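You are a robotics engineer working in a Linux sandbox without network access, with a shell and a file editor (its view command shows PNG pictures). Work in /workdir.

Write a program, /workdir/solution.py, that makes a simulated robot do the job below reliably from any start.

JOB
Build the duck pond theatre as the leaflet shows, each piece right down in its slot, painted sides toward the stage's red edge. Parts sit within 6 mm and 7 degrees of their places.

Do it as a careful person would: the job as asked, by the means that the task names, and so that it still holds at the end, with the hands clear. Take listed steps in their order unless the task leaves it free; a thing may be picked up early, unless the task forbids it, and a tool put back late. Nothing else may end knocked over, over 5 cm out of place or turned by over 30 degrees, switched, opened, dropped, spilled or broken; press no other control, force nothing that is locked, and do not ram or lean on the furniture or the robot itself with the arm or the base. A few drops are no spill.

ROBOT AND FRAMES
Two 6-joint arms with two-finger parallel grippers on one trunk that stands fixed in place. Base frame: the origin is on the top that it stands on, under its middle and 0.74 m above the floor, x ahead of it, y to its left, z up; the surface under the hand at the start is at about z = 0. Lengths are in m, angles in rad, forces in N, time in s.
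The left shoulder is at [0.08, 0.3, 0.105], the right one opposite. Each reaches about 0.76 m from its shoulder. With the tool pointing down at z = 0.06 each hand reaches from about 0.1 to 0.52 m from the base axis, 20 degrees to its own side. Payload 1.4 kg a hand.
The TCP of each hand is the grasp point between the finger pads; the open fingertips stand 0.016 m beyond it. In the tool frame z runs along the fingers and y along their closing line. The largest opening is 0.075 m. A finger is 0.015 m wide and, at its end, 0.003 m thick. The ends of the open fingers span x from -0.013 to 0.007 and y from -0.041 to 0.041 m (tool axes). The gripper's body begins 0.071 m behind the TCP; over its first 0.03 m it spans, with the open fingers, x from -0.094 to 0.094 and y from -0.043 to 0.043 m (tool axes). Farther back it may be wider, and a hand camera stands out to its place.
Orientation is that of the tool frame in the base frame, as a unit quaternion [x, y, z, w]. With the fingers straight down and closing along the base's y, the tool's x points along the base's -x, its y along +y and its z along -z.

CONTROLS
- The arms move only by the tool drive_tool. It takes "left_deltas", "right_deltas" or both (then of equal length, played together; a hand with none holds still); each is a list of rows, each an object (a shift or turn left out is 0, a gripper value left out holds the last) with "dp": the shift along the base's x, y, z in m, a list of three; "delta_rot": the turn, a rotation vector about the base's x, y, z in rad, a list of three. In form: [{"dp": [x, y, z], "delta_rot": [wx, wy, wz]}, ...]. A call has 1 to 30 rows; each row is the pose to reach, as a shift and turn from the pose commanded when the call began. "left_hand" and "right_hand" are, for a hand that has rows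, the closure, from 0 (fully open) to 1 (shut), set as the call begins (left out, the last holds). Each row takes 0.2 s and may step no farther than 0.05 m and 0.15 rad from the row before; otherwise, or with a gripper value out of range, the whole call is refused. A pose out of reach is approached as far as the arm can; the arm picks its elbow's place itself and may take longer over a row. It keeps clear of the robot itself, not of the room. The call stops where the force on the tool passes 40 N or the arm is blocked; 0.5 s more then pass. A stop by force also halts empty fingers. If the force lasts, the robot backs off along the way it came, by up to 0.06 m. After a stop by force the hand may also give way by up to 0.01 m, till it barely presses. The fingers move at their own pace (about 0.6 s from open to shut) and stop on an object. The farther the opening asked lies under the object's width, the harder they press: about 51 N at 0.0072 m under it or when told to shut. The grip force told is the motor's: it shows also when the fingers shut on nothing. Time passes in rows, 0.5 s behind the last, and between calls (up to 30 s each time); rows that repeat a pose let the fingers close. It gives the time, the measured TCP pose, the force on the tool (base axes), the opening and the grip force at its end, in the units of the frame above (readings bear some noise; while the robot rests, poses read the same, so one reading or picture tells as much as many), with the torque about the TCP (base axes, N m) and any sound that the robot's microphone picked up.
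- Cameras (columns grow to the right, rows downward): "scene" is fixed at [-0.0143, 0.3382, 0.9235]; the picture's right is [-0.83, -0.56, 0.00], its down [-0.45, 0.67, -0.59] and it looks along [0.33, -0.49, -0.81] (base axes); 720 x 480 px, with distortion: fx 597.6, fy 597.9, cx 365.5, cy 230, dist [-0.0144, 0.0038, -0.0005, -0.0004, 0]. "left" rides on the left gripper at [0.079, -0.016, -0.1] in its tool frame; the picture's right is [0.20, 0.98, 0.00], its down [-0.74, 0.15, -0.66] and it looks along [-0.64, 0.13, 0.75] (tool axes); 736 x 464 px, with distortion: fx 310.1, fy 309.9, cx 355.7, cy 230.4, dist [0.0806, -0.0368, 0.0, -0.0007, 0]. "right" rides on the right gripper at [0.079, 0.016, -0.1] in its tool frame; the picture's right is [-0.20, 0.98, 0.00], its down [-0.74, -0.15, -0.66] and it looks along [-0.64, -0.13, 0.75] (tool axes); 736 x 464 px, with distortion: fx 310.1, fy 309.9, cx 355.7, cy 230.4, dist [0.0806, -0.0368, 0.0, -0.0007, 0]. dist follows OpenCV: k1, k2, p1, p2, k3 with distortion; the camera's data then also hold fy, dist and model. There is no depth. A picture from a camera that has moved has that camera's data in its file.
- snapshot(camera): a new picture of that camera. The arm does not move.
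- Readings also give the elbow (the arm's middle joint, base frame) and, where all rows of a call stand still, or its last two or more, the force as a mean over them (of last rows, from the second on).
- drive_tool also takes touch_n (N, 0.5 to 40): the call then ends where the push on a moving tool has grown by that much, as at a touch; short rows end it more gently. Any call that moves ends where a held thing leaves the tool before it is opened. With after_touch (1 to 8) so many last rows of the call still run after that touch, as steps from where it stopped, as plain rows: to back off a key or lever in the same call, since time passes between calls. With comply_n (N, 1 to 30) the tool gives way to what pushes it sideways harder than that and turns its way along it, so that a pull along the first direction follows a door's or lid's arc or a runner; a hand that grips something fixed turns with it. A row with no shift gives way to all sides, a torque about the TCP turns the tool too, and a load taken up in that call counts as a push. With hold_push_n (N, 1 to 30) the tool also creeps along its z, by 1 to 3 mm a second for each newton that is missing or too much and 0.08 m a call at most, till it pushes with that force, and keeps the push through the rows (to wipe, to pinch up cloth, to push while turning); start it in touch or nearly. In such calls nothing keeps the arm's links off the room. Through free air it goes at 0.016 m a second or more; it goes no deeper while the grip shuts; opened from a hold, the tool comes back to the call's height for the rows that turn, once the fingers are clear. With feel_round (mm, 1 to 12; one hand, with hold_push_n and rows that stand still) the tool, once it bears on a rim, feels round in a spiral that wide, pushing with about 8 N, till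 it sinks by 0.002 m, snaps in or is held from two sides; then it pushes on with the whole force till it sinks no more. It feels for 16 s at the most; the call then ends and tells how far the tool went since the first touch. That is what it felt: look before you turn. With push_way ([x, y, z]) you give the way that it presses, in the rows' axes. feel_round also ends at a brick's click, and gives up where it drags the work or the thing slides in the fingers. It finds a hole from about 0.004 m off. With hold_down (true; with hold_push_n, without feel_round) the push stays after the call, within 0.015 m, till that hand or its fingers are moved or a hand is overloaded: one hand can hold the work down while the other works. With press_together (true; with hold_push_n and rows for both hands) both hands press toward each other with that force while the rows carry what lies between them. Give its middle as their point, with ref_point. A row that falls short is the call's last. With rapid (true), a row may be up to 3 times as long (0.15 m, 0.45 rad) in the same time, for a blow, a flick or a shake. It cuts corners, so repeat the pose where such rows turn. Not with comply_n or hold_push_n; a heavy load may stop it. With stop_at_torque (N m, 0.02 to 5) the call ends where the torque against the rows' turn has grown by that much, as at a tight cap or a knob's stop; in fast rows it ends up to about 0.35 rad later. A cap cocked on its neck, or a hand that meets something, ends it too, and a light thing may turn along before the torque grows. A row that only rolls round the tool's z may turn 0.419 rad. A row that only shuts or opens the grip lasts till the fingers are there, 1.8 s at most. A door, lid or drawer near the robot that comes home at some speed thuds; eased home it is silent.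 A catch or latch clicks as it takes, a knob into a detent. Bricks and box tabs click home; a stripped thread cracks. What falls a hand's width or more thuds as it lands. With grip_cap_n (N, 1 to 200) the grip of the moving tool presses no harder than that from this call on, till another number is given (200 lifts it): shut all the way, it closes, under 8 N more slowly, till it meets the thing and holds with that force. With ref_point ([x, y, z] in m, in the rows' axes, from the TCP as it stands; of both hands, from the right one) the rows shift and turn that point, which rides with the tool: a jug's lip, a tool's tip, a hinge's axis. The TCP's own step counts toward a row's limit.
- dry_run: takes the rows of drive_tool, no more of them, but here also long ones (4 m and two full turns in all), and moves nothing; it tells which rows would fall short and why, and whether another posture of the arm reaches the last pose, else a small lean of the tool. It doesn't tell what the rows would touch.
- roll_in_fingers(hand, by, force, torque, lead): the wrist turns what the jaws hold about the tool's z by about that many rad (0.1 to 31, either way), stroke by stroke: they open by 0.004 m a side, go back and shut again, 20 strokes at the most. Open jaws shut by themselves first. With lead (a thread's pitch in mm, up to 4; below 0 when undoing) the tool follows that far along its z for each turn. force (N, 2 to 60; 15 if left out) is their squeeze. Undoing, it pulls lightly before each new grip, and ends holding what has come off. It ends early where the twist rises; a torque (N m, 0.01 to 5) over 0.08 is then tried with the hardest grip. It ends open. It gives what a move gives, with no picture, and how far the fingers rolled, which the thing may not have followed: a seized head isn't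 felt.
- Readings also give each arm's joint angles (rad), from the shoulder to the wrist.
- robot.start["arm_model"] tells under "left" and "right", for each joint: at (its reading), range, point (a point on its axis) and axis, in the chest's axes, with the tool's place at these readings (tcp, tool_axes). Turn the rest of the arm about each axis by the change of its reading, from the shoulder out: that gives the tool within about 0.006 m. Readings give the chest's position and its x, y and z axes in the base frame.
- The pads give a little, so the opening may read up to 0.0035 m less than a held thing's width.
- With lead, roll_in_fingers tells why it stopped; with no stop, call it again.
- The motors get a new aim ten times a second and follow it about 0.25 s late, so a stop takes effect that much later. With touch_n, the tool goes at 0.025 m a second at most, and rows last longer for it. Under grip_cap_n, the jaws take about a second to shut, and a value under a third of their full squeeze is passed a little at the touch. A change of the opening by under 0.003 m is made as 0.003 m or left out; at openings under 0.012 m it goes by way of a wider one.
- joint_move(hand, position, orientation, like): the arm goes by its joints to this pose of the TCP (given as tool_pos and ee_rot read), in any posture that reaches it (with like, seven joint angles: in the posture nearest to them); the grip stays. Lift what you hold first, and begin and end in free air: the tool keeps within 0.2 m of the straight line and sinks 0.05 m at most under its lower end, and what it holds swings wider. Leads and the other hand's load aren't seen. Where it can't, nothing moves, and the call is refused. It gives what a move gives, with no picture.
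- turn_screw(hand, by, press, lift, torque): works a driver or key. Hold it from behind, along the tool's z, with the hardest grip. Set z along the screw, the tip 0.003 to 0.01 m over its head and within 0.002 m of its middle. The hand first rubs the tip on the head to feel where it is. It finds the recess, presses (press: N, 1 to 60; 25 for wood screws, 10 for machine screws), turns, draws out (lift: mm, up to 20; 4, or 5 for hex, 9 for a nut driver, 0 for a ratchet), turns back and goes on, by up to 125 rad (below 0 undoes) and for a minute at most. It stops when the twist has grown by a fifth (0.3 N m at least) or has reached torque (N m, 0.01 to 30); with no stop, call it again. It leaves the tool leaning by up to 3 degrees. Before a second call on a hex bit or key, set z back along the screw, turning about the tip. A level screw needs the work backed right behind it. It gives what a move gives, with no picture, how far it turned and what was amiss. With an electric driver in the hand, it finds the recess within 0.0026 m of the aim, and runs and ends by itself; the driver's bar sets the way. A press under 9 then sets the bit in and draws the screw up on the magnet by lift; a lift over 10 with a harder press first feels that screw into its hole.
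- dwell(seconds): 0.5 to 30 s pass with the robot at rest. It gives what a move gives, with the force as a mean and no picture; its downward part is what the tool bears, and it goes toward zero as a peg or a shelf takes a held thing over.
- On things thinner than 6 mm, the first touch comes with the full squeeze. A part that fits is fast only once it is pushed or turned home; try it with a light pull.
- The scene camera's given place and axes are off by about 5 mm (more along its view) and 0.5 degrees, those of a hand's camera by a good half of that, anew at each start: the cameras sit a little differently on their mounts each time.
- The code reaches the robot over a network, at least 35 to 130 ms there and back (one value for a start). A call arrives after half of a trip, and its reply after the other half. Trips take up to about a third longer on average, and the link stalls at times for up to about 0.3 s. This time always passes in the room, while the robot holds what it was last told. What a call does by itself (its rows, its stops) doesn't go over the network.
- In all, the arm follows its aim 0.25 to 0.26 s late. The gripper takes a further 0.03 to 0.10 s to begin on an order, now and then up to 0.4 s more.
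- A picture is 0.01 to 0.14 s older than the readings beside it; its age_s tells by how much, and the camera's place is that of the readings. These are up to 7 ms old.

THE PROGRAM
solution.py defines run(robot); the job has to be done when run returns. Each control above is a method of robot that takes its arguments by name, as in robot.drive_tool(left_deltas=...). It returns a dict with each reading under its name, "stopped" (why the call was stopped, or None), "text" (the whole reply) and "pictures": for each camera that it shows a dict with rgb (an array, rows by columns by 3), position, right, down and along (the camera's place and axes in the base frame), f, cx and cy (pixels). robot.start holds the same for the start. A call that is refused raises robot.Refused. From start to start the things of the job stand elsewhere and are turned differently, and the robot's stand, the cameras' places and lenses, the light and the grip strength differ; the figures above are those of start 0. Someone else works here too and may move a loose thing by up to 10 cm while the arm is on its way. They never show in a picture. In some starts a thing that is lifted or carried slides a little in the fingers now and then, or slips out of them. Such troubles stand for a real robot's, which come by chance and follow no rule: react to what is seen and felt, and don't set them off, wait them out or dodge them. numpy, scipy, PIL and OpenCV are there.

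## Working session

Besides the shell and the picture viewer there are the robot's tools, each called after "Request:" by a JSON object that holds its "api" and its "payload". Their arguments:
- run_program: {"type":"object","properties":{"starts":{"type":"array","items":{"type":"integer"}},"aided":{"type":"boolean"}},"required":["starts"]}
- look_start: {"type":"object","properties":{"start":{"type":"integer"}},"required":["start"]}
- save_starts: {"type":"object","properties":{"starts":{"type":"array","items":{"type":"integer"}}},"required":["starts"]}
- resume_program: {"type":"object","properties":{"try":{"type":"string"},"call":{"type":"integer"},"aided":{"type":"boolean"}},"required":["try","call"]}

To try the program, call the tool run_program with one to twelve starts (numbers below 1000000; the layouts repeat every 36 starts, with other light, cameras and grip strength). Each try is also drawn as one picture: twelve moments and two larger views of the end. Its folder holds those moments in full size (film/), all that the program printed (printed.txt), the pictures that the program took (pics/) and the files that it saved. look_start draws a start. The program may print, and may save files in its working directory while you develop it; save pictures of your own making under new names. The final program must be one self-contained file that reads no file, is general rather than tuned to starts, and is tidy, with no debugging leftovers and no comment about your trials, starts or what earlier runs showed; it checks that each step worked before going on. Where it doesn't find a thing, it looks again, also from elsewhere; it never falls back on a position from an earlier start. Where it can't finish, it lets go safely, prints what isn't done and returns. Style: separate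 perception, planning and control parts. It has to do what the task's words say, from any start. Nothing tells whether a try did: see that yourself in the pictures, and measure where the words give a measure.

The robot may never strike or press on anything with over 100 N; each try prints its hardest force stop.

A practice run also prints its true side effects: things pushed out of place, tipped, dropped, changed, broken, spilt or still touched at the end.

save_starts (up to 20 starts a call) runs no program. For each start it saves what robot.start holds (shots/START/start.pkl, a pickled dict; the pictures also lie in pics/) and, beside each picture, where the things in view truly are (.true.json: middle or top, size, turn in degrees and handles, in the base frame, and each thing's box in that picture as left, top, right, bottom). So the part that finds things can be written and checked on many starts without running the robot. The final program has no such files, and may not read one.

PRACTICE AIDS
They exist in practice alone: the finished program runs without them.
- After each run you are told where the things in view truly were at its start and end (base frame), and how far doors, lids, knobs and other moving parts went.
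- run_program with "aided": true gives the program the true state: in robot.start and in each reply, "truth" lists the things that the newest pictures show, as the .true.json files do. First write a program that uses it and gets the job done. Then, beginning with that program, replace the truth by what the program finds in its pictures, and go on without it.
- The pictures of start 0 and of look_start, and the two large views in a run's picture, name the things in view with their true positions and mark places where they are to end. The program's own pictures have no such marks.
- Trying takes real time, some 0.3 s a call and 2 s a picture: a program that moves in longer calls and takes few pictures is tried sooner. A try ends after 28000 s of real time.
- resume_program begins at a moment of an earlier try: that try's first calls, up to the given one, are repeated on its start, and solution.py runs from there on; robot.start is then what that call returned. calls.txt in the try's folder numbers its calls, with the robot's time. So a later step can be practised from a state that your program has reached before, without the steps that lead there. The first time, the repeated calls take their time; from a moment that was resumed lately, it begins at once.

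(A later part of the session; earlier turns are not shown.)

Request:
{"api": "run_program", "payload": {"starts": [0,1,2,3,7,8,11]}}

```text
start 0: the program ran to its end; ended at 2594 s after 1042 calls; force stops 0; side effects: flat hills is still touched; picture: runs/015_start0/film.png
truly, at the start (base frame, m): sky flat middle [0.459, 0.107, 0.088], turned -90.0 degrees; hill flat middle [0.459, -0.427, 0.056], turned -90.0 degrees; apple tree middle [0.389, 0.162, 0.073], turned -90.0 degrees; cherry tree middle [0.389, 0.052, 0.073], turned -90.0 degrees; long wave strip middle [0.389, -0.427, 0.032], turned -90.0 degrees; mother duck middle [0.319, 0.161, 0.046], turned -90.0 degrees; duckling middle [0.319, 0.046, 0.034], turned -90.0 degrees; duckling middle [0.319, -0.364, 0.034], turned -90.0 degrees; short wave strip middle [0.254, 0.107, 0.026], turned -90.0 degrees; reed clump middle [0.319, -0.435, 0.046], turned -90.0 degrees; reed clump middle [0.319, -0.5, 0.046], turned -90.0 degrees; card sun middle [0.196, 0.107, 0.059], turned -90.0 degrees; curtain pillar middle [0.254, -0.382, 0.087], turned -90.0 degrees; curtain pillar middle [0.254, -0.472, 0.087], turned -90.0 degrees; star arch middle [0.439, -0.16, 0.029], turned -90.0 degrees
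truly, at the end (base frame, m): sky flat middle [0.288, -0.181, 0.033], turned -93.0 degrees; hill flat middle [0.279, -0.507, 0.292], turned 136.0 degrees; apple tree middle [0.39, 0.161, 0.073], turned -90.0 degrees; cherry tree middle [0.39, 0.051, 0.073], turned -90.0 degrees; long wave strip middle [0.39, -0.428, 0.032], turned -90.0 degrees; mother duck middle [0.32, 0.161, 0.046], turned -90.0 degrees; duckling middle [0.32, 0.045, 0.034], turned -90.0 degrees; duckling middle [0.32, -0.365, 0.034], turned -90.0 degrees; short wave strip middle [0.255, 0.106, 0.026], turned -90.0 degrees; reed clump middle [0.32, -0.436, 0.046], turned -90.0 degrees; reed clump middle [0.32, -0.501, 0.046], turned -90.0 degrees; card sun middle [0.2, -0.219, 0.034], turned -105.0 degrees; curtain pillar middle [0.255, -0.383, 0.087], turned -90.0 degrees; curtain pillar middle [0.255, -0.473, 0.087], turned -90.0 degrees; star arch middle [0.44, -0.161, 0.029], turned -90.0 degrees
ll:310/0.75 [ 0.  0.3 -0.5 1.2 0.3 0.9] [ -1.3 -0.2  0.1  0.3  0.8 -18.7] [-0.1 0.3 -0.  0.3 -0.2 0.8]
    look 1035 right b:146/0.61 stage:192/0.06 hill:310/0.77 [-0.1 0.1 -0.  0.7 0.3 0.1] [ 175.7  49.3  0.  -0.  -0. -374.2] [-0.1 0.1 0.  0.1 -0.1 0.1]
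    look 1035 right b:146/0.61 stage:155/0.16 hill:309/0.78 J:hill [-0.  0.1 0.  0.6 0.3 0.1] [ 181.6  26.6  -0.  -0.  -0. -272. ] [-0.1 -0.1 0.5 1.9 -0.3 0.3]
    look 1035 right b:146/0.61 hill:310/0.75 [-0.1 0.1 0.  0.6 0.3 0.1] [-0.1 0.1 0.  0.1 -0.2 0.1]
    look 1035 right b:146/0.61 hill:310/0.75 [-0.1 0.1 0.  0.6 0.3 0.1] [-0.1 0.1 0.  0.1 -0.2 0.1]
    look 1035 right b:146/0.61 hill:310/0.75 [-0.1 0.1 0.  0.6 0.3 0.1] [-0.1 0.1 0.  0.1 -0.2 0.1]
    look 1035 right b:146/0.61 hill:310/0.76 J:hill [-0.1 0.1 0.  0.6 0.3 0.1] [-0.1 0.1 0.4 2.2 -0.3 0.3]
  [1035] stage missed
    look 1036 right b:146/0.59 stage:825/0.29 hill:310/0.76 [ 0.  0.2 -0.5 1.1 0.3 0.5] [ -1.3 -0.2  0.1  0.3  0.8 -19. ] [-0.1 0.2 -0.  0.2 -0.1 0.3]
    look 1036 right b:146/0.59 stage:824/0.29 hill:310/0.75 J:stage [ 0.  0.2 -0.5 1.1 0.3 0.5] [ -1.3 -0.2  0.1  0.3  0.8 -19.1] [-0.1 0.2 -0.  0.2 -0.1 0.3]
    look 1036 right b:91/0.37 stage:812/0.19 hill:311/0.74 J:stage [-0.  0.1 -0.2 0.2 0.2 0.6] [ -1.1 97.  0.  -0.1  0.5 -27.6] [-0.  0.1 -0.  0. -0.1 0.3]
    look 1036 right b:106/0.46 stage:922/0.18 hill:310/0.74 [ 0.1 0.2 -0.6 0.6 0.7 0.7] [ -1.1 69.6  0.1 -0.2  0.7 -22.9] [-0.1 0.1 -0.1 0.1 0.1 0.3]
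    look 1036 right b:148/0.61 stage:137/0.05 hill:310/0.77 [-0.  0.1 -0.  0.5 0.4 -0.2] [ 233.  18.7  0.   0.  -0. -245.4] [-0.  0.  0.  0.1 -0. -0.2]
    look 1036 right b:146/0.59 stage:829/0.30 hill:310/0.75 J:hill [ 0.  0.2 -0.4 1.1 0.2 0.5] [ -1.2 -0.1  0.1  0.4  0.8 -18.1] [-0.1 0.5 0.3 5.4 -0.3 0.7]
    look 1036 right b:148/0.61 hill:310/0.75 [-0.  0.1 0.  0.5 0.3 -0.2] [-0.  0.  0.  0.1 -0.1 -0.1]
    look 1036 right b:148/0.61 hill:310/0.75 [-0.  0.1 0.  0.5 0.3 -0.2] [-0.  0.  0.  0.1 -0.1 -0.1]
    look 1036 right b:148/0.61 hill:310/0.75 [-0.  0.1 0.  0.5 0.3 -0.2] [-0.  0.  0.  0.1 -0.1 -0.1]
    look 1036 right b:148/0.61 hill:310/0.75 J:hill [-0.  0.1 0.  0.5 0.3 -0.2] [-0.1 0.  0.4 2.2 -0.3 0. ]
  [1036] lined [  0.4   0.5   0.7 -15.8 -10.2  -8.3] 3 [-0.2 -0.2 -1.  -2.1  2.8 -0. ]
  [1037] plunged [ 0.9  1.1 17.5  0.3  1.1 17.9] 5
  [1038] pushed [ 1.   1.  17.5  0.6  1.  17.8]
Trying again: the hill does not go in
FAILED hill
== [1038] end t=2572 cpu=1390
calls 1042 real 5177 in calls 3630 cpu 1394 MB 374

start 1: the program ran to its end; ended at 1186 s after 527 calls; force stops 0; side effects: none; picture: runs/015_start1/film.png
truly, at the start (base frame, m): sky flat middle [0.459, 0.107, 0.088], turned -90.0 degrees; hill flat middle [0.459, -0.427, 0.056], turned -90.0 degrees; apple tree middle [0.389, 0.162, 0.073], turned -90.0 degrees; cherry tree middle [0.389, 0.052, 0.073], turned -90.0 degrees; long wave strip middle [0.389, -0.427, 0.032], turned -90.0 degrees; mother duck middle [0.319, 0.161, 0.046], turned -90.0 degrees; duckling middle [0.319, 0.046, 0.034], turned -90.0 degrees; duckling middle [0.319, -0.364, 0.034], turned -90.0 degrees; short wave strip middle [0.254, 0.107, 0.026], turned -90.0 degrees; reed clump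 middle [0.319, -0.435, 0.046], turned -90.0 degrees; reed clump middle [0.319, -0.5, 0.046], turned -90.0 degrees; card sun middle [0.196, 0.107, 0.059], turned -90.0 degrees; curtain pillar middle [0.254, -0.382, 0.087], turned -90.0 degrees; curtain pillar middle [0.254, -0.472, 0.087], turned -90.0 degrees; star arch middle [0.439, -0.16, 0.029], turned -90.0 degrees
truly, at the end (base frame, m): sky flat middle [0.363, -0.16, 0.093], turned -90.0 degrees; hill flat middle [0.331, -0.16, 0.061], turned -90.0 degrees; apple tree middle [0.301, -0.094, 0.078], turned -90.0 degrees; cherry tree middle [0.303, -0.226, 0.078], turned -90.0 degrees; long wave strip middle [0.275, -0.16, 0.037], turned -90.0 degrees; mother duck middle [0.247, -0.116, 0.051], turned -90.0 degrees; short wave strip middle [0.219, -0.16, 0.031], turned -90.0 degrees; reed clump middle [0.219, -0.236, 0.051], turned -90.0 degrees; card sun middle [0.367, -0.211, 0.161], turned -90.0 degrees; curtain pillar middle [0.193, -0.053, 0.092], turned -90.0 degrees; curtain pillar middle [0.193, -0.268, 0.092], turned -90.0 degrees; star arch middle [0.193, -0.161, 0.177], turned -90.0 degrees
-0.3] [ 0.3 0.2 0.1 0.5 -1.1 1.3] [ 0. -0. -0. -0. -0. -0.2] [-0.1 -0. -0.  0. -0.3 -0.4]
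    look 516 left b:67/0.94 stage:32/0.88 arch:197/0.89 left :0/0.00 right:155/0.83 J:right [ 0.1 0.1 0.1 -0. -0.4 1.2] [-0. -0.  0. -0.1 0.1 -0.2] [ 0.2 0.2 0.  0.5 -1.  1.3] [ 0. -0. -0. -0. -0. -0.1] [-0.1 -0.1 -0.3 13.4 -0. -2. ]
    look 516 left b:67/0.96 stage:31/0.87 arch:197/0.89 left :0/0.00 right:158/0.84 J:arch [ 0.1 0.1 0.1 0. -0.4 1.3] [-0. -0.  0. -0.1 0.1 -0.3] [ 0.3 0.2 0.1 0.2 -1.1 1.2] [ 0. -0. -0. -0. -0. -0.2] [-0.1 -0. -0.  0. -0.3 -0.4]
  [516] lined [-0.1  0.7 -0.1  2.5  5.9  1.5] 2 [ 0.1 -0.1 -1.   2.   0.8  0. ]
  [517] plunged [0.1 0.3 6.  0.3 0.3 3.7] 1
    look 519 right b:346/0.98 stage:89/0.97 arch:358/0.98 left :0/0.00 right:0/0.00 [-0.1 0.  0.1 0.4 -0.9 0.1] [ 0.1 0.2 0. -0.1 -0.  2.4] [-0.1 -1.9 -0.5 -2.5 4.7 -1.9] [-0.2 0.1 -0. -0. -0.  2.3] [ 0.3 0. -0. -0. -0.2 2.2]
    look 520 left b:49/0.88 stage:55/0.80 arch:196/0.81 left :4/1.00 right:169/0.87 [-0.1 -0. -0.2 0.7 1.5 -1.4] [-0.2 -0.  0. -0.2 0.1 -0.9] [-0.3 0.1 0.3 3.8 -0.6 1.4] [-0.1 0.1 -0. -0.  1.2 -0.6] [-0.2 -0.1 0.  0.2 -0.9 -4.3]
    look 520 left b:47/0.94 stage:55/0.82 arch:196/0.91 left :5/1.00 right:169/0.88 J:arch [-0.2 0.1 -0.2 0.9 1.7 -1.3] [-0.1 0.  0. -0.1 0.1 -2. ] [-0.3 2.2 -0.2 8. -2.2 2. ] [ 0.1 0.2 -0. -0. -0.7 -1.8] [-0.3 0.1 -0.  0.3 -0.7 -4.3]
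    look 520 left b:49/0.90 stage:54/0.82 arch:210/0.83 left :12/0.62 right:169/0.87 J:right [-0.1 -0.2 -0.3 0.6 1.8 -1.2] [-0.2 0.  0. -0.3 0.1 -1. ] [-0.2 0.1 -0.1 -1.2 0.1 -1. ] [-0.1 0.1 -0. -0. -5.3 -0.9] [-0.2 -0.1 -0.3 21.6 0.6 -4.9]
  [520] jolted arch
  [520] sunk [ 0.1  1.   1.   0.5  1.1 -0.6] True
    look 523 left b:144/0.93 stage:23/1.00 arch:214/0.91 left :0/0.00 right:91/0.82 [ 0.  0.1 -0.  0.1 -0.2 -0.1] [-0. -0.1 0. -0.  0. -0.9] [ 0.1 -0.1 0.3 -0.7 -0.9 -0.8] [ 0.1 0. -0. -0.  0.2 -0.9] [-0.2 0. -0.  0.  5.4 -7.1]
    look 523 left b:144/0.93 stage:23/1.00 arch:215/0.91 left :0/0.00 right:89/0.81 J:right [ 0.  0.1 0.  0.1 -0.1 -0.1] [-0.1 -0.1 0. -0.  0. -0.5] [ 0.1 -0.2 0.3 -0.1 -0.8 -0.8] [-0. -0. -0. -0.  0.2 -0.5] [-0.2 0. -0.7 -0.1 6. -8.5]
    look 524 right b:348/0.98 stage:100/0.93 arch:431/0.98 left :0/0.00 right:0/0.00 [-0.  0.1 0.1 0.9 -0.5 -0.3] [ 0.1 0.1 0. -0.1 -0.  2.2] [-0.1 -1.7 0.1 -3.7 1.9 1.9] [-0.1 -0.1 -0. -0. -1.1 2. ] [ 0.1 -0.2 -0. -0.1 -1.5 1.6]
  [524] left [ 0.2 -0.5  1.   0.  -0.5  0.2] True
== [524] end t=1172 cpu=203
calls 527 real 1651 in calls 1387 cpu 203 MB 369

start 2: the program ran to its end; ended at 833 s after 366 calls; force stops 0; side effects: flat reeds is still touched; picture: runs/015_start2/film.png
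truly, at the start (base frame, m): sky flat middle [0.459, 0.107, 0.088], turned -90.0 degrees; hill flat middle [0.459, -0.427, 0.056], turned -90.0 degrees; apple tree middle [0.389, 0.162, 0.073], turned -90.0 degrees; cherry tree middle [0.389, 0.052, 0.073], turned -90.0 degrees; long wave strip middle [0.389, -0.427, 0.032], turned -90.0 degrees; mother duck middle [0.319, 0.161, 0.046], turned -90.0 degrees; duckling middle [0.319, 0.046, 0.034], turned -90.0 degrees; duckling middle [0.319, -0.364, 0.034], turned -90.0 degrees; short wave strip middle [0.254, 0.107, 0.026], turned -90.0 degrees; reed clump middle [0.319, -0.435, 0.046], turned -90.0 degrees; reed clump middle [0.319, -0.5, 0.046], turned -90.0 degrees; card sun middle [0.196, 0.107, 0.059], turned -90.0 degrees; curtain pillar middle [0.254, -0.382, 0.087], turned -90.0 degrees; curtain pillar middle [0.254, -0.472, 0.087], turned -90.0 degrees; star arch middle [0.439, -0.16, 0.029], turned -90.0 degrees; theatre stage middle [0.277, -0.16, 0.019], turned -90.0 degrees
truly, at the end (base frame, m): sky flat middle [0.363, -0.16, 0.093], turned -90.0 degrees; hill flat middle [0.331, -0.16, 0.061], turned -90.0 degrees; apple tree middle [0.306, -0.094, 0.078], turned -90.0 degrees; cherry tree middle [0.303, -0.227, 0.078], turned -89.0 degrees; long wave strip middle [0.275, -0.16, 0.037], turned -90.0 degrees; mother duck middle [0.248, -0.117, 0.051], turned -90.0 degrees; duckling middle [0.247, -0.175, 0.039], turned -90.0 degrees; duckling middle [0.247, -0.219, 0.039], turned -90.0 degrees; reed clump middle [0.216, -0.083, 0.091], turned -90.0 degrees; reed clump middle [0.319, -0.5, 0.046], turned -90.0 degrees; card sun middle [0.368, -0.212, 0.161], turned -90.0 degrees; curtain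 pillar middle [0.254, -0.382, 0.087], turned -90.0 degrees; curtain pillar middle [0.254, -0.472, 0.087], turned -90.0 degrees; star arch middle [0.439, -0.16, 0.029], turned -90.0 degrees; theatre stage middle [0.277, -0.16, 0.019], turned -90.0 degrees; theatre board middle [0.324, -0.16, 0.03], turned -90.0 degrees
: the arm would meet the other arm; short by 0.016 m and 0.052 rad)', "left joints allow a turn about the tool's z of: [0.0, -1.047]"]
Trying again: the left arm stopped: out of reach
Trying again: it found no way there; nothing moved
Trying again: it found no way there; nothing moved
Trying again: it found no way there; nothing moved
Trying again: it found no way there; nothing moved
Trying again: it found no way there; nothing moved
Trying again: it found no way there; nothing moved
Trying again: it found no way there; nothing moved
Trying again: it found no way there; nothing moved
FAILED left reed
== [358] end t=833 cpu=150
Traceback (most recent call last):
  File "/workdir/dev/rig.py", line 37, in run
    spy.b=b=Builder(spy); job(b,spy)
                          ~~~^^^^^^^
  File "solution.py", line 11, in job
    for h in HANDS: b.park(h)
                    ~~~~~~^^^
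  File "/workdir/dev/_all.py", line 1751, in park
    self.go(hand, self.PARKED)
    ~~~~~~~^^^^^^^^^^^^^^^^^^^
  File "/workdir/dev/_all.py", line 1747, in go
    self.arms[hand].travel(space, path)
    ~~~~~~~~~~~~~~~~~~~~~~^^^^^^^^^^^^^
  File "/workdir/dev/_all.py", line 1659, in travel
    self.send(rows + rows[-1:])
    ~~~~~~~~~^^^^^^^^^^^^^^^^^^
  File "/workdir/dev/_all.py", line 1629, in send
    step = difference(self.chain.tool(q), self.chain.tool(rows[-1]))
                                          ~~~~~~~~~~~~~~~^^^^^^^^^^
  File "/workdir/dev/_all.py", line 506, in tool
    return self.frames(q)[0]
           ~~~~~~~~~~~^^^
  File "/workdir/dev/_all.py", line 493, in frames
    q = np.moveaxis(np.asarray(q, float), -1, 0)
numpy.exceptions.AxisError: source: axis -1 is out of bounds for array of dimension 0
calls 358 real 1203 in calls 1002 cpu 150 MB 369

start 3: the program ran to its end; ended at 1755 s after 713 calls; force stops 0; side effects: flat hills is still touched; picture: runs/015_start3/film.png
truly, at the start (base frame, m): sky flat middle [0.459, 0.107, 0.088], turned -90.0 degrees; hill flat middle [0.459, -0.427, 0.056], turned -90.0 degrees; apple tree middle [0.389, 0.162, 0.073], turned -90.0 degrees; cherry tree middle [0.389, 0.052, 0.073], turned -90.0 degrees; long wave strip middle [0.389, -0.427, 0.032], turned -90.0 degrees; mother duck middle [0.319, 0.161, 0.046], turned -90.0 degrees; duckling middle [0.319, 0.046, 0.034], turned -90.0 degrees; duckling middle [0.319, -0.364, 0.034], turned -90.0 degrees; short wave strip middle [0.254, 0.107, 0.026], turned -90.0 degrees; reed clump middle [0.319, -0.435, 0.046], turned -90.0 degrees; reed clump middle [0.319, -0.5, 0.046], turned -90.0 degrees; card sun middle [0.196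, 0.107, 0.059], turned -90.0 degrees; curtain pillar middle [0.254, -0.382, 0.087], turned -90.0 degrees; curtain pillar middle [0.254, -0.472, 0.087], turned -90.0 degrees; star arch middle [0.439, -0.16, 0.029], turned -90.0 degrees
truly, at the end (base frame, m): sky flat middle [0.287, -0.167, 0.033], turned -93.0 degrees; hill flat middle [0.256, -0.504, 0.295], turned 136.0 degrees; apple tree middle [0.39, 0.162, 0.073], turned -90.0 degrees; cherry tree middle [0.39, 0.052, 0.073], turned -90.0 degrees; long wave strip middle [0.39, -0.427, 0.032], turned -90.0 degrees; mother duck middle [0.32, 0.161, 0.046], turned -90.0 degrees; duckling middle [0.32, 0.045, 0.034], turned -90.0 degrees; duckling middle [0.32, -0.365, 0.034], turned -90.0 degrees; short wave strip middle [0.255, 0.107, 0.026], turned -90.0 degrees; reed clump middle [0.32, -0.435, 0.046], turned -90.0 degrees; reed clump middle [0.32, -0.5, 0.046], turned -90.0 degrees; card sun middle [0.199, -0.212, 0.034], turned -91.0 degrees; curtain pillar middle [0.255, -0.382, 0.087], turned -90.0 degrees; curtain pillar middle [0.255, -0.472, 0.087], turned -90.0 degrees; star arch middle [0.44, -0.16, 0.029], turned -90.0 degrees
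0. -0. -0.1 0.3 0.2 0.1] [ 54.2 167.5  0.  -0.  0. -96.3] [-0. -0.  0. -0. -0. -0.1]
    look 704 right b:220/0.93 stage:732/0.31 hill:306/0.69 J:hill [ 0.  0.1 -0.1 0.4 0.1 0.2] [-0.6 -0.4 0.  0.1 0.2 -5.2] [-0.1 0.1 0.3 6. -0.2 0.3]
    look 704 right b:221/0.93 hill:308/0.70 [-0.  0. -0.  0.2 0.2 -0. ] [-0.  0.  0.  0. -0.1 -0.3]
    look 704 right b:222/0.93 hill:304/0.69 J:hill [-0.  0.  0.  0.2 0.2 -0. ] [-0.1 0.2 0.3 6.5 -0.2 0.2]
  [705] settle [ 0.2  0.3  0.4 -9.9 -0.6 -7.2] 0.70>0.43 [-1.9  0.   0.   0.   0.   0. ]
    look 706 right b:225/0.93 stage:734/0.32 hill:307/0.70 [ 0.1 -0.2 -0.1 0.2 -0. -1.4] [-0.6 -0.4 0.  0.1 0.2 -4.9] [ 0.2 -0.2 0.  0.2 -0.4 -1.4]
    look 706 right b:225/0.93 stage:737/0.32 hill:307/0.70 J:stage [ 0.1 -0.1 -0.2 0.2 0. -1.4] [-0.6 -0.4 0.  0.1 0.2 -4.8] [ 0.2 -0.2 0.  0.2 -0.4 -1.3]
    look 706 right b:225/0.93 stage:736/0.32 hill:307/0.69 J:stage [ 0.1 -0.1 -0.1 0.2 -0. -1.4] [-0.6 -0.4 0.  0.1 0.2 -4.8] [ 0.2 -0.2 0.  0.2 -0.4 -1.3]
    look 706 right b:178/0.76 stage:467/0.16 hill:302/0.72 J:hill [ 0.1 -0.2 -0.1 0.1 -0. -1.2] [ 65.2 171.8 -0.  0.  -0.  -1.8] [ 0.1 -0.8 0.9 3.2 -0.8 -1. ]
    look 706 right b:225/0.94 hill:307/0.69 [ 0.1 -0.2 -0.  0.  0.1 -1.6] [ 0.2 -0.3 0.  0.1 -0.4 -1.5]
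    look 706 right b:225/0.94 hill:306/0.70 J:hill [ 0.1 -0.2 -0.  0. -0. -1.5] [ 0.1 0.  0.9 13. -0.6 -0.4]
  [706] stage missed
    look 707 right b:220/0.94 stage:739/0.32 hill:308/0.71 [ 0.  0.1 -0.1 0.2 0.1 -0.2] [-0.6 -0.4 0.  0.1 0.2 -5.1] [ 0.  0.  0.  0.1 -0.3 -0.3]
    look 707 right b:220/0.93 stage:735/0.32 hill:308/0.71 J:stage [ 0.  0.1 -0.1 0.2 0.1 -0.2] [-0.6 -0.4 0.  0.1 0.2 -4.9] [ 0.  0.  0.  0.1 -0.3 -0.3]
    look 707 right b:220/0.93 stage:735/0.32 hill:308/0.71 J:stage [ 0.  0.1 -0.1 0.2 0.1 -0.2] [-0.6 -0.4 0.  0.1 0.2 -4.8] [ 0.  0.  0.  0.1 -0.3 -0.3]
    look 707 right b:220/0.93 stage:739/0.32 hill:304/0.70 J:hill [ 0.  0.1 -0.1 0.2 0.1 -0.2] [-0.6 -0.4 0.  0.1 0.2 -5.1] [-0.  0.1 0.4 8. -0.5 0.3]
    look 707 right b:220/0.93 hill:307/0.70 [ 0.  0. -0.  0.  0.1 -0.3] [ 0. -0.  0.  0.1 -0.2 -0.4]
    look 707 right b:220/0.93 hill:305/0.70 J:hill [ 0.  0. -0.  0.1 0.1 -0.3] [-0.  0.3 0.6 10. -0.5 0.4]
  [707] lined [ 0.4  0.   0.4 -9.8 -0.8 -8.7] 3 [-0.2 -0.1 -1.  -1.8  2.9 -0. ]
  [708] plunged [ 1.7 -0.6 17.9  1.  -0.6 18.2] 5
  [709] pushed [ 1.8 -0.3 17.9  1.2 -0.3 17.7]
Trying again: the hill does not go in
FAILED hill
== [709] end t=1734 cpu=854
calls 713 real 3515 in calls 2517 cpu 857 MB 361

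start 7: the program ran to its end; ended at 1673 s after 811 calls; force stops 0; side effects: none; picture: runs/015_start7/film.png
truly, at the start (base frame, m): sky flat middle [0.459, 0.057, 0.088], turned -90.0 degrees; hill flat middle [0.459, -0.477, 0.056], turned -90.0 degrees; apple tree middle [0.389, 0.112, 0.073], turned -90.0 degrees; cherry tree middle [0.389, 0.002, 0.073], turned -90.0 degrees; long wave strip middle [0.389, -0.477, 0.032], turned -90.0 degrees; mother duck middle [0.319, 0.111, 0.046], turned -90.0 degrees; duckling middle [0.319, -0.004, 0.034], turned -90.0 degrees; duckling middle [0.319, -0.414, 0.034], turned -90.0 degrees; short wave strip middle [0.254, 0.057, 0.026], turned -90.0 degrees; reed clump middle [0.319, -0.485, 0.046], turned -90.0 degrees; card sun middle [0.196, 0.057, 0.059], turned -90.0 degrees; curtain pillar middle [0.254, -0.432, 0.087], turned -90.0 degrees; curtain pillar middle [0.254, -0.522, 0.087], turned -90.0 degrees; star arch middle [0.439, -0.21, 0.029], turned -90.0 degrees; theatre stage middle [0.277, -0.21, 0.019], turned -90.0 degrees
truly, at the end (base frame, m): sky flat middle [0.362, -0.211, 0.093], turned -90.0 degrees; hill flat middle [0.33, -0.21, 0.061], turned -90.0 degrees; apple tree middle [0.302, -0.144, 0.078], turned -90.0 degrees; cherry tree middle [0.305, -0.277, 0.078], turned -90.0 degrees; long wave strip middle [0.274, -0.211, 0.037], turned -90.0 degrees; mother duck middle [0.246, -0.167, 0.051], turned -90.0 degrees; duckling middle [0.246, -0.225, 0.039], turned -89.0 degrees; duckling middle [0.246, -0.27, 0.039], turned -90.0 degrees; short wave strip middle [0.218, -0.21, 0.031], turned -90.0 degrees; reed clump middle [0.218, -0.286, 0.051], turned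 -90.0 degrees; card sun middle [0.366, -0.264, 0.161], turned -90.0 degrees; curtain pillar middle [0.192, -0.103, 0.092], turned -91.0 degrees; curtain pillar middle [0.192, -0.319, 0.092], turned -90.0 degrees; star arch middle [0.192, -0.211, 0.177], turned -90.0 degrees; theatre stage middle [0.275, -0.211, 0.019], turned -90.0 degrees
.4 -0.8] [ 0.  0. -0. -0.2 0.1 0.1] [ 0.  0. -0.  1.2 0.5 -0.1]
  [799] lined [ 0.1  2.3 -2.7 15.6 13.6  3.1] 8 [ 0.1 -0.1 -1.   1.9  0.6  0. ]
  [800] plunged [0.  2.3 6.7 0.8 2.4 2.7] 0
  [801] pushed [0.8 0.7 1.5 1.  0.7 0.4]
    look 803 right b:94/0.98 stage:287/0.72 arch:287/0.98 left :0/0.00 right:33/1.00 [ 0. -0.2 -0.1 2.  1.5 -0.4] [-0.2 -0.1 0. -0.  0. -2.4] [ 0.3 0. -1.2 0.8 -8.2 -3.4] [ 0.  0.1 -0. -0.  0.1 -2.1] [-0.3 -0. -0.1 -0.6 -5.3 -3.3]
    look 804 left b:61/0.95 stage:67/0.88 arch:272/0.80 left :27/1.00 right:145/0.92 [ 0.  0.1 -0.1 0.9 -0.4 -2. ] [ 0.  0.2 0. -0.2 0.1 0.8] [-0.2 0.2 0.4 4.  1.1 2.4] [ 0.  0.7 -0.2 -2.3 -3.8 9.9] [ 0.2 0.1 0.4 -7.7 3.8 2.2]
    look 804 left b:61/0.97 stage:67/0.88 arch:272/0.79 left :27/1.00 right:148/0.92 J:arch [ 0.  0.1 -0.1 0.9 -0.4 -2. ] [ 0.  0.2 0. -0.2 0.1 0.9] [-0.2 0.2 0.5 3.6 1.5 2.3] [-0.  0.7 -0.2 -2.4 -3.5 10.4] [ 0.2 0.1 0.4 -7.9 3.7 2.3]
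  [804] sunk [ 1.3 -1.2  0.3  1.1 -1.2 -1.1] True
    look 807 left b:122/0.88 stage:38/0.84 arch:222/0.80 left :0/0.00 right:101/0.85 [-0.  0.2 -0.2 1.4 0.7 1.2] [ 0. -0.1 0. -0.1 0.1 -0.4] [-0.4 0.7 0.6 -2.2 13.7 0. ] [ 0.1 -0. -0. -0.1 -0. -0.3] [ 0.1 0. -0.  0.3 4. -4.3]
    look 807 left b:122/0.87 stage:39/0.85 arch:224/0.77 left :0/0.00 right:105/0.84 J:arch [-0.  0.2 -0.2 1.4 0.7 1.2] [ 0. -0.2 0. -0.1 0. -0.3] [ 0.2 -0.7 1.2 -7.9 -4.9 -0.9] [ 0.1 -0.2 -0. -0. -0.1 -0.2] [ 0. -0.1 -0.  0.6 4.1 -4.3]
    look 807 left b:123/0.87 stage:38/0.82 arch:224/0.80 left :0/0.00 right:98/0.87 J:right [-0.  0.2 -0.2 1.4 0.7 1.2] [-0. -0.1 0. -0.1 0.1 -0.4] [-0.4 0.7 0.6 -2.4 13.6 -0.1] [-0. -0.1 -0. -0.1 -0. -0.2] [ 0.1 0. -0.3 3.  4.1 -5.5]
    look 807 left b:124/0.87 stage:38/0.84 arch:225/0.81 left :0/0.00 right:101/0.86 [-0.  0.2 -0.2 1.4 0.7 1.2] [ 0. -0.1 0. -0.1 0.1 -0.4] [-0.4 0.7 0.6 -2.4 13.5 0. ] [ 0.1 -0.1 -0. -0.1 -0. -0.2] [ 0. -0. -0.  0.3 4.1 -4.3]
    look 808 right b:279/0.97 stage:382/0.75 arch:554/0.99 left :30/0.90 right:0/0.00 [ 0.1 -0.3 -0.1 1.9 0.4 0. ] [-0.2 0.3 0.1 0.1 0.  1.1] [ 0.2  0.  -0.4  2.3 -11.2 -0.5] [-0.4 0.2 -0.  0. -1.3 2.9] [ 0.  0.2 -0.  0.5 -0.3 -0.1]
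    look 808 right b:279/0.97 stage:382/0.75 arch:554/0.99 left :30/0.90 right:0/0.00 J:left  [ 0.1 -0.3 -0.1 1.9 0.4 0.1] [-0.2 0.3 0.1 0.1 0.  1.1] [ 0.2  0.  -0.4  2.3 -11.2 -0.5] [-0.5 0.2 -0.3 3.9 -0.7 3.2] [ 0.  0.2 -0.  0.5 -0.3 -0.1]
  [808] left [ 1.6 -0.5  0.5  0.2 -0.5 -0.9] True
== [808] end t=1658 cpu=328
calls 811 real 2518 in calls 2100 cpu 329 MB 381

start 8: the program ran to its end; ended at 2068 s after 905 calls; force stops 0; side effects: flat hills is still touched; picture: runs/015_start8/film.png
truly, at the start (base frame, m): sky flat middle [0.509, 0.107, 0.088], turned -90.0 degrees; hill flat middle [0.509, -0.427, 0.056], turned -90.0 degrees; apple tree middle [0.439, 0.162, 0.073], turned -90.0 degrees; cherry tree middle [0.439, 0.052, 0.073], turned -90.0 degrees; long wave strip middle [0.439, -0.427, 0.032], turned -90.0 degrees; mother duck middle [0.369, 0.161, 0.046], turned -90.0 degrees; duckling middle [0.369, 0.046, 0.034], turned -90.0 degrees; duckling middle [0.369, -0.364, 0.034], turned -90.0 degrees; short wave strip middle [0.304, 0.107, 0.026], turned -90.0 degrees; reed clump middle [0.369, -0.435, 0.046], turned -90.0 degrees; reed clump middle [0.369, -0.5, 0.046], turned -90.0 degrees; card sun middle [0.246, 0.107, 0.059], turned -90.0 degrees; curtain pillar middle [0.304, -0.382, 0.087], turned -90.0 degrees; curtain pillar middle [0.304, -0.472, 0.087], turned -90.0 degrees; star arch middle [0.489, -0.16, 0.029], turned -90.0 degrees; theatre stage middle [0.327, -0.16, 0.019], turned -90.0 degrees
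truly, at the end (base frame, m): sky flat middle [0.39, -0.181, 0.032], turned -88.0 degrees; hill flat middle [0.348, 0.566, 0.318], turned 43.0 degrees; apple tree middle [0.439, 0.162, 0.073], turned -90.0 degrees; cherry tree middle [0.439, 0.052, 0.073], turned -90.0 degrees; long wave strip middle [0.439, -0.427, 0.032], turned -90.0 degrees; mother duck middle [0.369, 0.161, 0.046], turned -90.0 degrees; duckling middle [0.369, 0.045, 0.034], turned -90.0 degrees; duckling middle [0.369, -0.365, 0.034], turned -90.0 degrees; short wave strip middle [0.304, 0.107, 0.026], turned -90.0 degrees; reed clump middle [0.369, -0.435, 0.046], turned -90.0 degrees; card sun middle [0.304, -0.225, 0.034], turned -65.0 degrees; curtain pillar middle [0.304, -0.382, 0.087], turned -90.0 degrees; curtain pillar middle [0.304, -0.472, 0.087], turned -90.0 degrees; star arch middle [0.489, -0.16, 0.029], turned -90.0 degrees
0.60 J:hill [ 0.  0. -0.  0.3 -0.2 -0.3] [ 0. -0.  0. -0.2 0.1 0.1] [-0.  1.2 -0.7 9.9 0.  0.4]
    look 895 left b:68/0.70 stage:704/0.62 hill:154/0.62 [ 0. -0. -0.  0.3 -0.3 -0.2] [ 0. -0.  0. -0.2 0.1 0.1] [-0.  0. -0.1 0.2 0.3 -0. ]
  [896] settle [-0.7  0.7  0.3  2.2 11.3  1. ] 0.92>0.94 [ 0.   0.   0.  -4.1  0.   0. ]
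    look 897 left b:68/0.68 stage:704/0.62 hill:156/0.59 [ 0.1 -0.1 -0.  0.1 -0.7 -0.1] [ 0. -0.  0. -0.3 0.1 -0. ] [ 0.1 -0.  0. -0.1 -0.1 0.1]
    look 897 left b:68/0.68 stage:704/0.62 hill:154/0.59 J:hill [ 0.1 -0.1 -0.  0.1 -0.7 -0. ] [ 0.  0.  0. -0.3 0.1 -0.1] [ 0.1 1.3 -0.1 4.6 -0.2 0.5]
    look 897 left b:68/0.68 stage:704/0.62 hill:154/0.58 J:hill [ 0.1 -0.1 -0.  0.1 -0.7 -0. ] [ 0.  0.  0. -0.3 0.1 -0.1] [ 0.1 1.4 -0.1 5.2 -0.2 0.6]
    look 897 left b:68/0.70 stage:704/0.62 hill:156/0.59 J:stage [ 0.1 -0.1 -0.  0.1 -0.7 -0.2] [-0.1 0.1 0. -0.2 0.1 -0.5] [ 0.1 -0. -0. -0.1 -0.1 0.1]
    look 897 left b:68/0.70 stage:704/0.62 hill:156/0.59 J:stage [ 0.1 -0. -0.  0.1 -0.7 -0.1] [-0.1 0.1 0. -0.2 0.1 -0.5] [ 0.1 -0. -0. -0.1 -0.  0.1]
    look 897 left b:68/0.68 stage:704/0.62 hill:156/0.59 [ 0.1 -0.1 -0.  0.1 -0.7 -0.1] [ 0. -0.  0. -0.3 0.1 -0. ] [ 0.1 -0.  0. -0.1 -0.1 0.1]
  [898] settle [-0.7 -0.1  0.6  0.9  9.4 -0.1] 0.86>0.81 [ 0.   0.   0.  -3.8  0.   0. ]
    look 899 left b:68/0.71 stage:704/0.62 hill:157/0.61 [ 0.1 0.1 -0.  0.4 -0.3 0.5] [-0. -0.1 0. -0.1 -0.5 0.1] [ 0.2 0.1 -0.  0.1 0.2 0.3]
    look 899 left b:68/0.70 stage:702/0.62 hill:161/0.60 J:hill [ 0.1 0.2 -0.  0.4 -0.3 0.5] [-0. -0.1 0. -0.1 -0.5 0.1] [ 0.2 2.2 -0.  4.5 0.1 0.8]
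    look 899 left b:68/0.70 stage:702/0.61 hill:161/0.60 J:hill [ 0.1 0.2 -0.  0.4 -0.3 0.5] [-0. -0.  0. -0.1 -0.5 0. ] [ 0.2 2.2 -0.1 4.5 0.1 0.8]
    look 899 left b:68/0.65 stage:701/0.62 hill:158/0.62 J:stage [ 0. -0.  0.  0.2 -0.4 0.2] [-0.3 -0.4 0. -0.4 -0.2 -0.7] [ 0.1 0.  0. -0.  0.1 0.2]
    look 899 left b:68/0.65 stage:701/0.62 hill:157/0.62 J:stage [ 0. -0.  0.  0.3 -0.3 0.2] [-0.3 -0.4 0. -0.5 -0.2 -0.8] [ 0.1 0. -0. -0.  0.1 0.3]
    look 899 left b:68/0.71 stage:704/0.62 hill:157/0.61 [ 0.1 0.1 -0.  0.4 -0.3 0.5] [-0. -0.1 0. -0.1 -0.5 0.1] [ 0.2 0.1 -0.  0.1 0.2 0.3]
  [899] lined [-0.6 -0.   0.5  1.   9.4  0.3] 6 [-0.1  0.1 -1.   1.2  1.5  0. ]
  [900] plunged [-0.4 -3.  16.1 -0.6 -3.  16.8] 5
  [901] pushed [ 4.1 -7.2 16.   3.7 -7.2 18.4]
Trying again: the hill does not go in
FAILED hill
== [901] end t=2033 cpu=629
calls 905 real 3788 in calls 3022 cpu 644 MB 362

start 11: the program ran to its end; ended at 1887 s after 770 calls; force stops 0; side effects: flat hills is still touched; picture: runs/015_start11/film.png
truly, at the start (base frame, m): sky flat middle [0.509, 0.157, 0.088], turned -90.0 degrees; hill flat middle [0.509, -0.377, 0.056], turned -90.0 degrees; apple tree middle [0.439, 0.212, 0.073], turned -90.0 degrees; cherry tree middle [0.439, 0.102, 0.073], turned -90.0 degrees; long wave strip middle [0.439, -0.377, 0.032], turned -90.0 degrees; mother duck middle [0.369, 0.211, 0.046], turned -90.0 degrees; duckling middle [0.369, 0.096, 0.034], turned -90.0 degrees; duckling middle [0.369, -0.314, 0.034], turned -90.0 degrees; short wave strip middle [0.304, 0.157, 0.026], turned -90.0 degrees; reed clump middle [0.369, -0.385, 0.046], turned -90.0 degrees; reed clump middle [0.369, -0.45, 0.046], turned -90.0 degrees; curtain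 pillar middle [0.304, -0.332, 0.087], turned -89.0 degrees; curtain pillar middle [0.304, -0.422, 0.087], turned -90.0 degrees; star arch middle [0.489, -0.11, 0.029], turned -90.0 degrees; theatre board middle [0.374, -0.11, 0.03], turned -90.0 degrees; theatre stage middle [0.327, -0.11, 0.019], turned -90.0 degrees
truly, at the end (base frame, m): sky flat middle [0.334, -0.113, 0.031], turned -90.0 degrees; hill flat middle [0.378, -0.116, 0.11], turned -88.0 degrees; apple tree middle [0.439, 0.212, 0.073], turned -90.0 degrees; cherry tree middle [0.439, 0.102, 0.073], turned -90.0 degrees; long wave strip middle [0.439, -0.377, 0.032], turned -90.0 degrees; mother duck middle [0.369, 0.211, 0.046], turned -90.0 degrees; duckling middle [0.369, 0.095, 0.034], turned -90.0 degrees; duckling middle [0.369, -0.315, 0.034], turned -90.0 degrees; short wave strip middle [0.304, 0.157, 0.026], turned -90.0 degrees; reed clump middle [0.369, -0.385, 0.046], turned -90.0 degrees; reed clump middle [0.369, -0.45, 0.046], turned -90.0 degrees; card sun middle [0.459, -0.155, 0.014], turned -88.0 degrees; curtain pillar middle [0.304, -0.332, 0.087], turned -89.0 degrees; curtain pillar middle [0.304, -0.422, 0.087], turned -90.0 degrees; star arch middle [0.489, -0.11, 0.029], turned -90.0 degrees; theatre stage middle [0.327, -0.111, 0.019], turned -90.0 degrees
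1/0.74 J:hill [ 0.1 0. -0.2 -0. -0.4 0.2] [ 3.7  3.4  0.  -0.3  0.2 -37.3] [ 0.1 0.5 -0.2 3.7 0.1 0.4]
    look 765 left b:73/0.84 stage:610/0.39 hill:200/0.74 [ 0.1 0. -0.2 -0. -0.4 0.2] [ 3.7  3.4  0.  -0.3  0.2 -37.2] [ 0.1 0.1 -0.1 0.1 -0.1 0.1]
    look 765 left b:71/0.82 hill:200/0.73 [ 0.  0.1 -0. -0.  0.2 0.6] [ 0.1 0.1 -0.  0.1 0.4 0.5]
    look 765 left b:71/0.82 hill:201/0.73 J:hill [ 0.  0.1 -0.  0.  0.2 0.5] [ 0.1 0.5 -0.1 2.9 0.4 0.7]
    look 765 left b:71/0.82 hill:200/0.73 [ 0.  0.1 -0. -0.  0.2 0.6] [ 0.1 0.1 -0.  0.1 0.4 0.5]
  [765] stage missed
    look 766 left b:73/0.84 stage:607/0.39 hill:200/0.72 [ 0.1 -0.1 -0.2 0. -0.5 -0.2] [ 3.7  3.4  0.  -0.3  0.2 -37.2] [ 0.  0. -0.1 0.1 -0.2 -0.2]
    look 766 left b:73/0.84 stage:608/0.39 hill:200/0.72 J:stage [ 0.1 -0.1 -0.2 0. -0.4 -0.2] [ 3.7  3.4  0.  -0.3  0.2 -37.3] [ 0.  0. -0.1 0.1 -0.2 -0.2]
    look 766 left b:73/0.82 stage:608/0.39 hill:200/0.72 J:stage [ 0.1 -0.1 -0.2 0.1 -0.4 -0.2] [ 3.8  3.8  0.  -0.4  0.2 -36.9] [ 0.  0. -0.1 0.1 -0.2 -0.2]
    look 766 left b:73/0.82 stage:606/0.39 hill:200/0.72 J:hill [ 0.1 -0.1 -0.2 0. -0.4 -0.2] [ 3.7  3.4  0.  -0.3  0.2 -37.2] [ 0.  0.1 -0.2 2.2 -0.1 -0.1]
    look 766 left b:72/0.85 stage:607/0.37 hill:200/0.72 [ 0.1 -0.1 -0.2 -0.1 -0.4 -0.2] [ 3.7  3.1  0.  -0.1  0.1 -37.3] [ 0.  0. -0.1 0.1 -0.2 -0.2]
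    look 766 left b:71/0.85 hill:200/0.72 [-0.  0. -0.  0.1 0.2 0.2] [ 0.  0. -0.  0.1 0.2 0.1]
    look 766 left b:71/0.85 hill:200/0.71 J:hill [-0.  0. -0.  0.1 0.2 0.1] [ 0.  0.2 -0.1 1.8 0.3 0.3]
    look 766 left b:71/0.85 hill:200/0.72 [-0.  0. -0.  0.1 0.2 0.2] [ 0.  0. -0.  0.1 0.2 0.1]
  [766] lined [-0.5  0.1 -1.1  3.5  7.4 -2.9] 3 [-0.1  0.1 -1.   1.2  1.7  0. ]
  [767] plunged [ 0.7 -2.7 15.7  0.4 -2.7 16.1] 5
  [768] pushed [ 4.1 -6.1 15.6  3.6 -6.1 17.3]
Trying again: the hill does not go in
Trying again: no free path for the left arm
FAILED hill
== [770] end t=1887 cpu=948
Traceback (most recent call last):
  File "/workdir/dev/rig.py", line 37, in run
    spy.b=b=Builder(spy); job(b,spy)
                          ~~~^^^^^^^
  File "solution.py", line 11, in job
    for h in HANDS: b.park(h)
                    ~~~~~~^^^
  File "/workdir/dev/_all.py", line 1751, in park
    self.go(hand, self.PARKED)
    ~~~~~~~^^^^^^^^^^^^^^^^^^^
  File "/workdir/dev/_all.py", line 1746, in go
    raise Trouble("no free path for the %s arm" % hand)
lib.Trouble: no free path for the left arm
calls 770 real 3627 in calls 2511 cpu 965 MB 370
```

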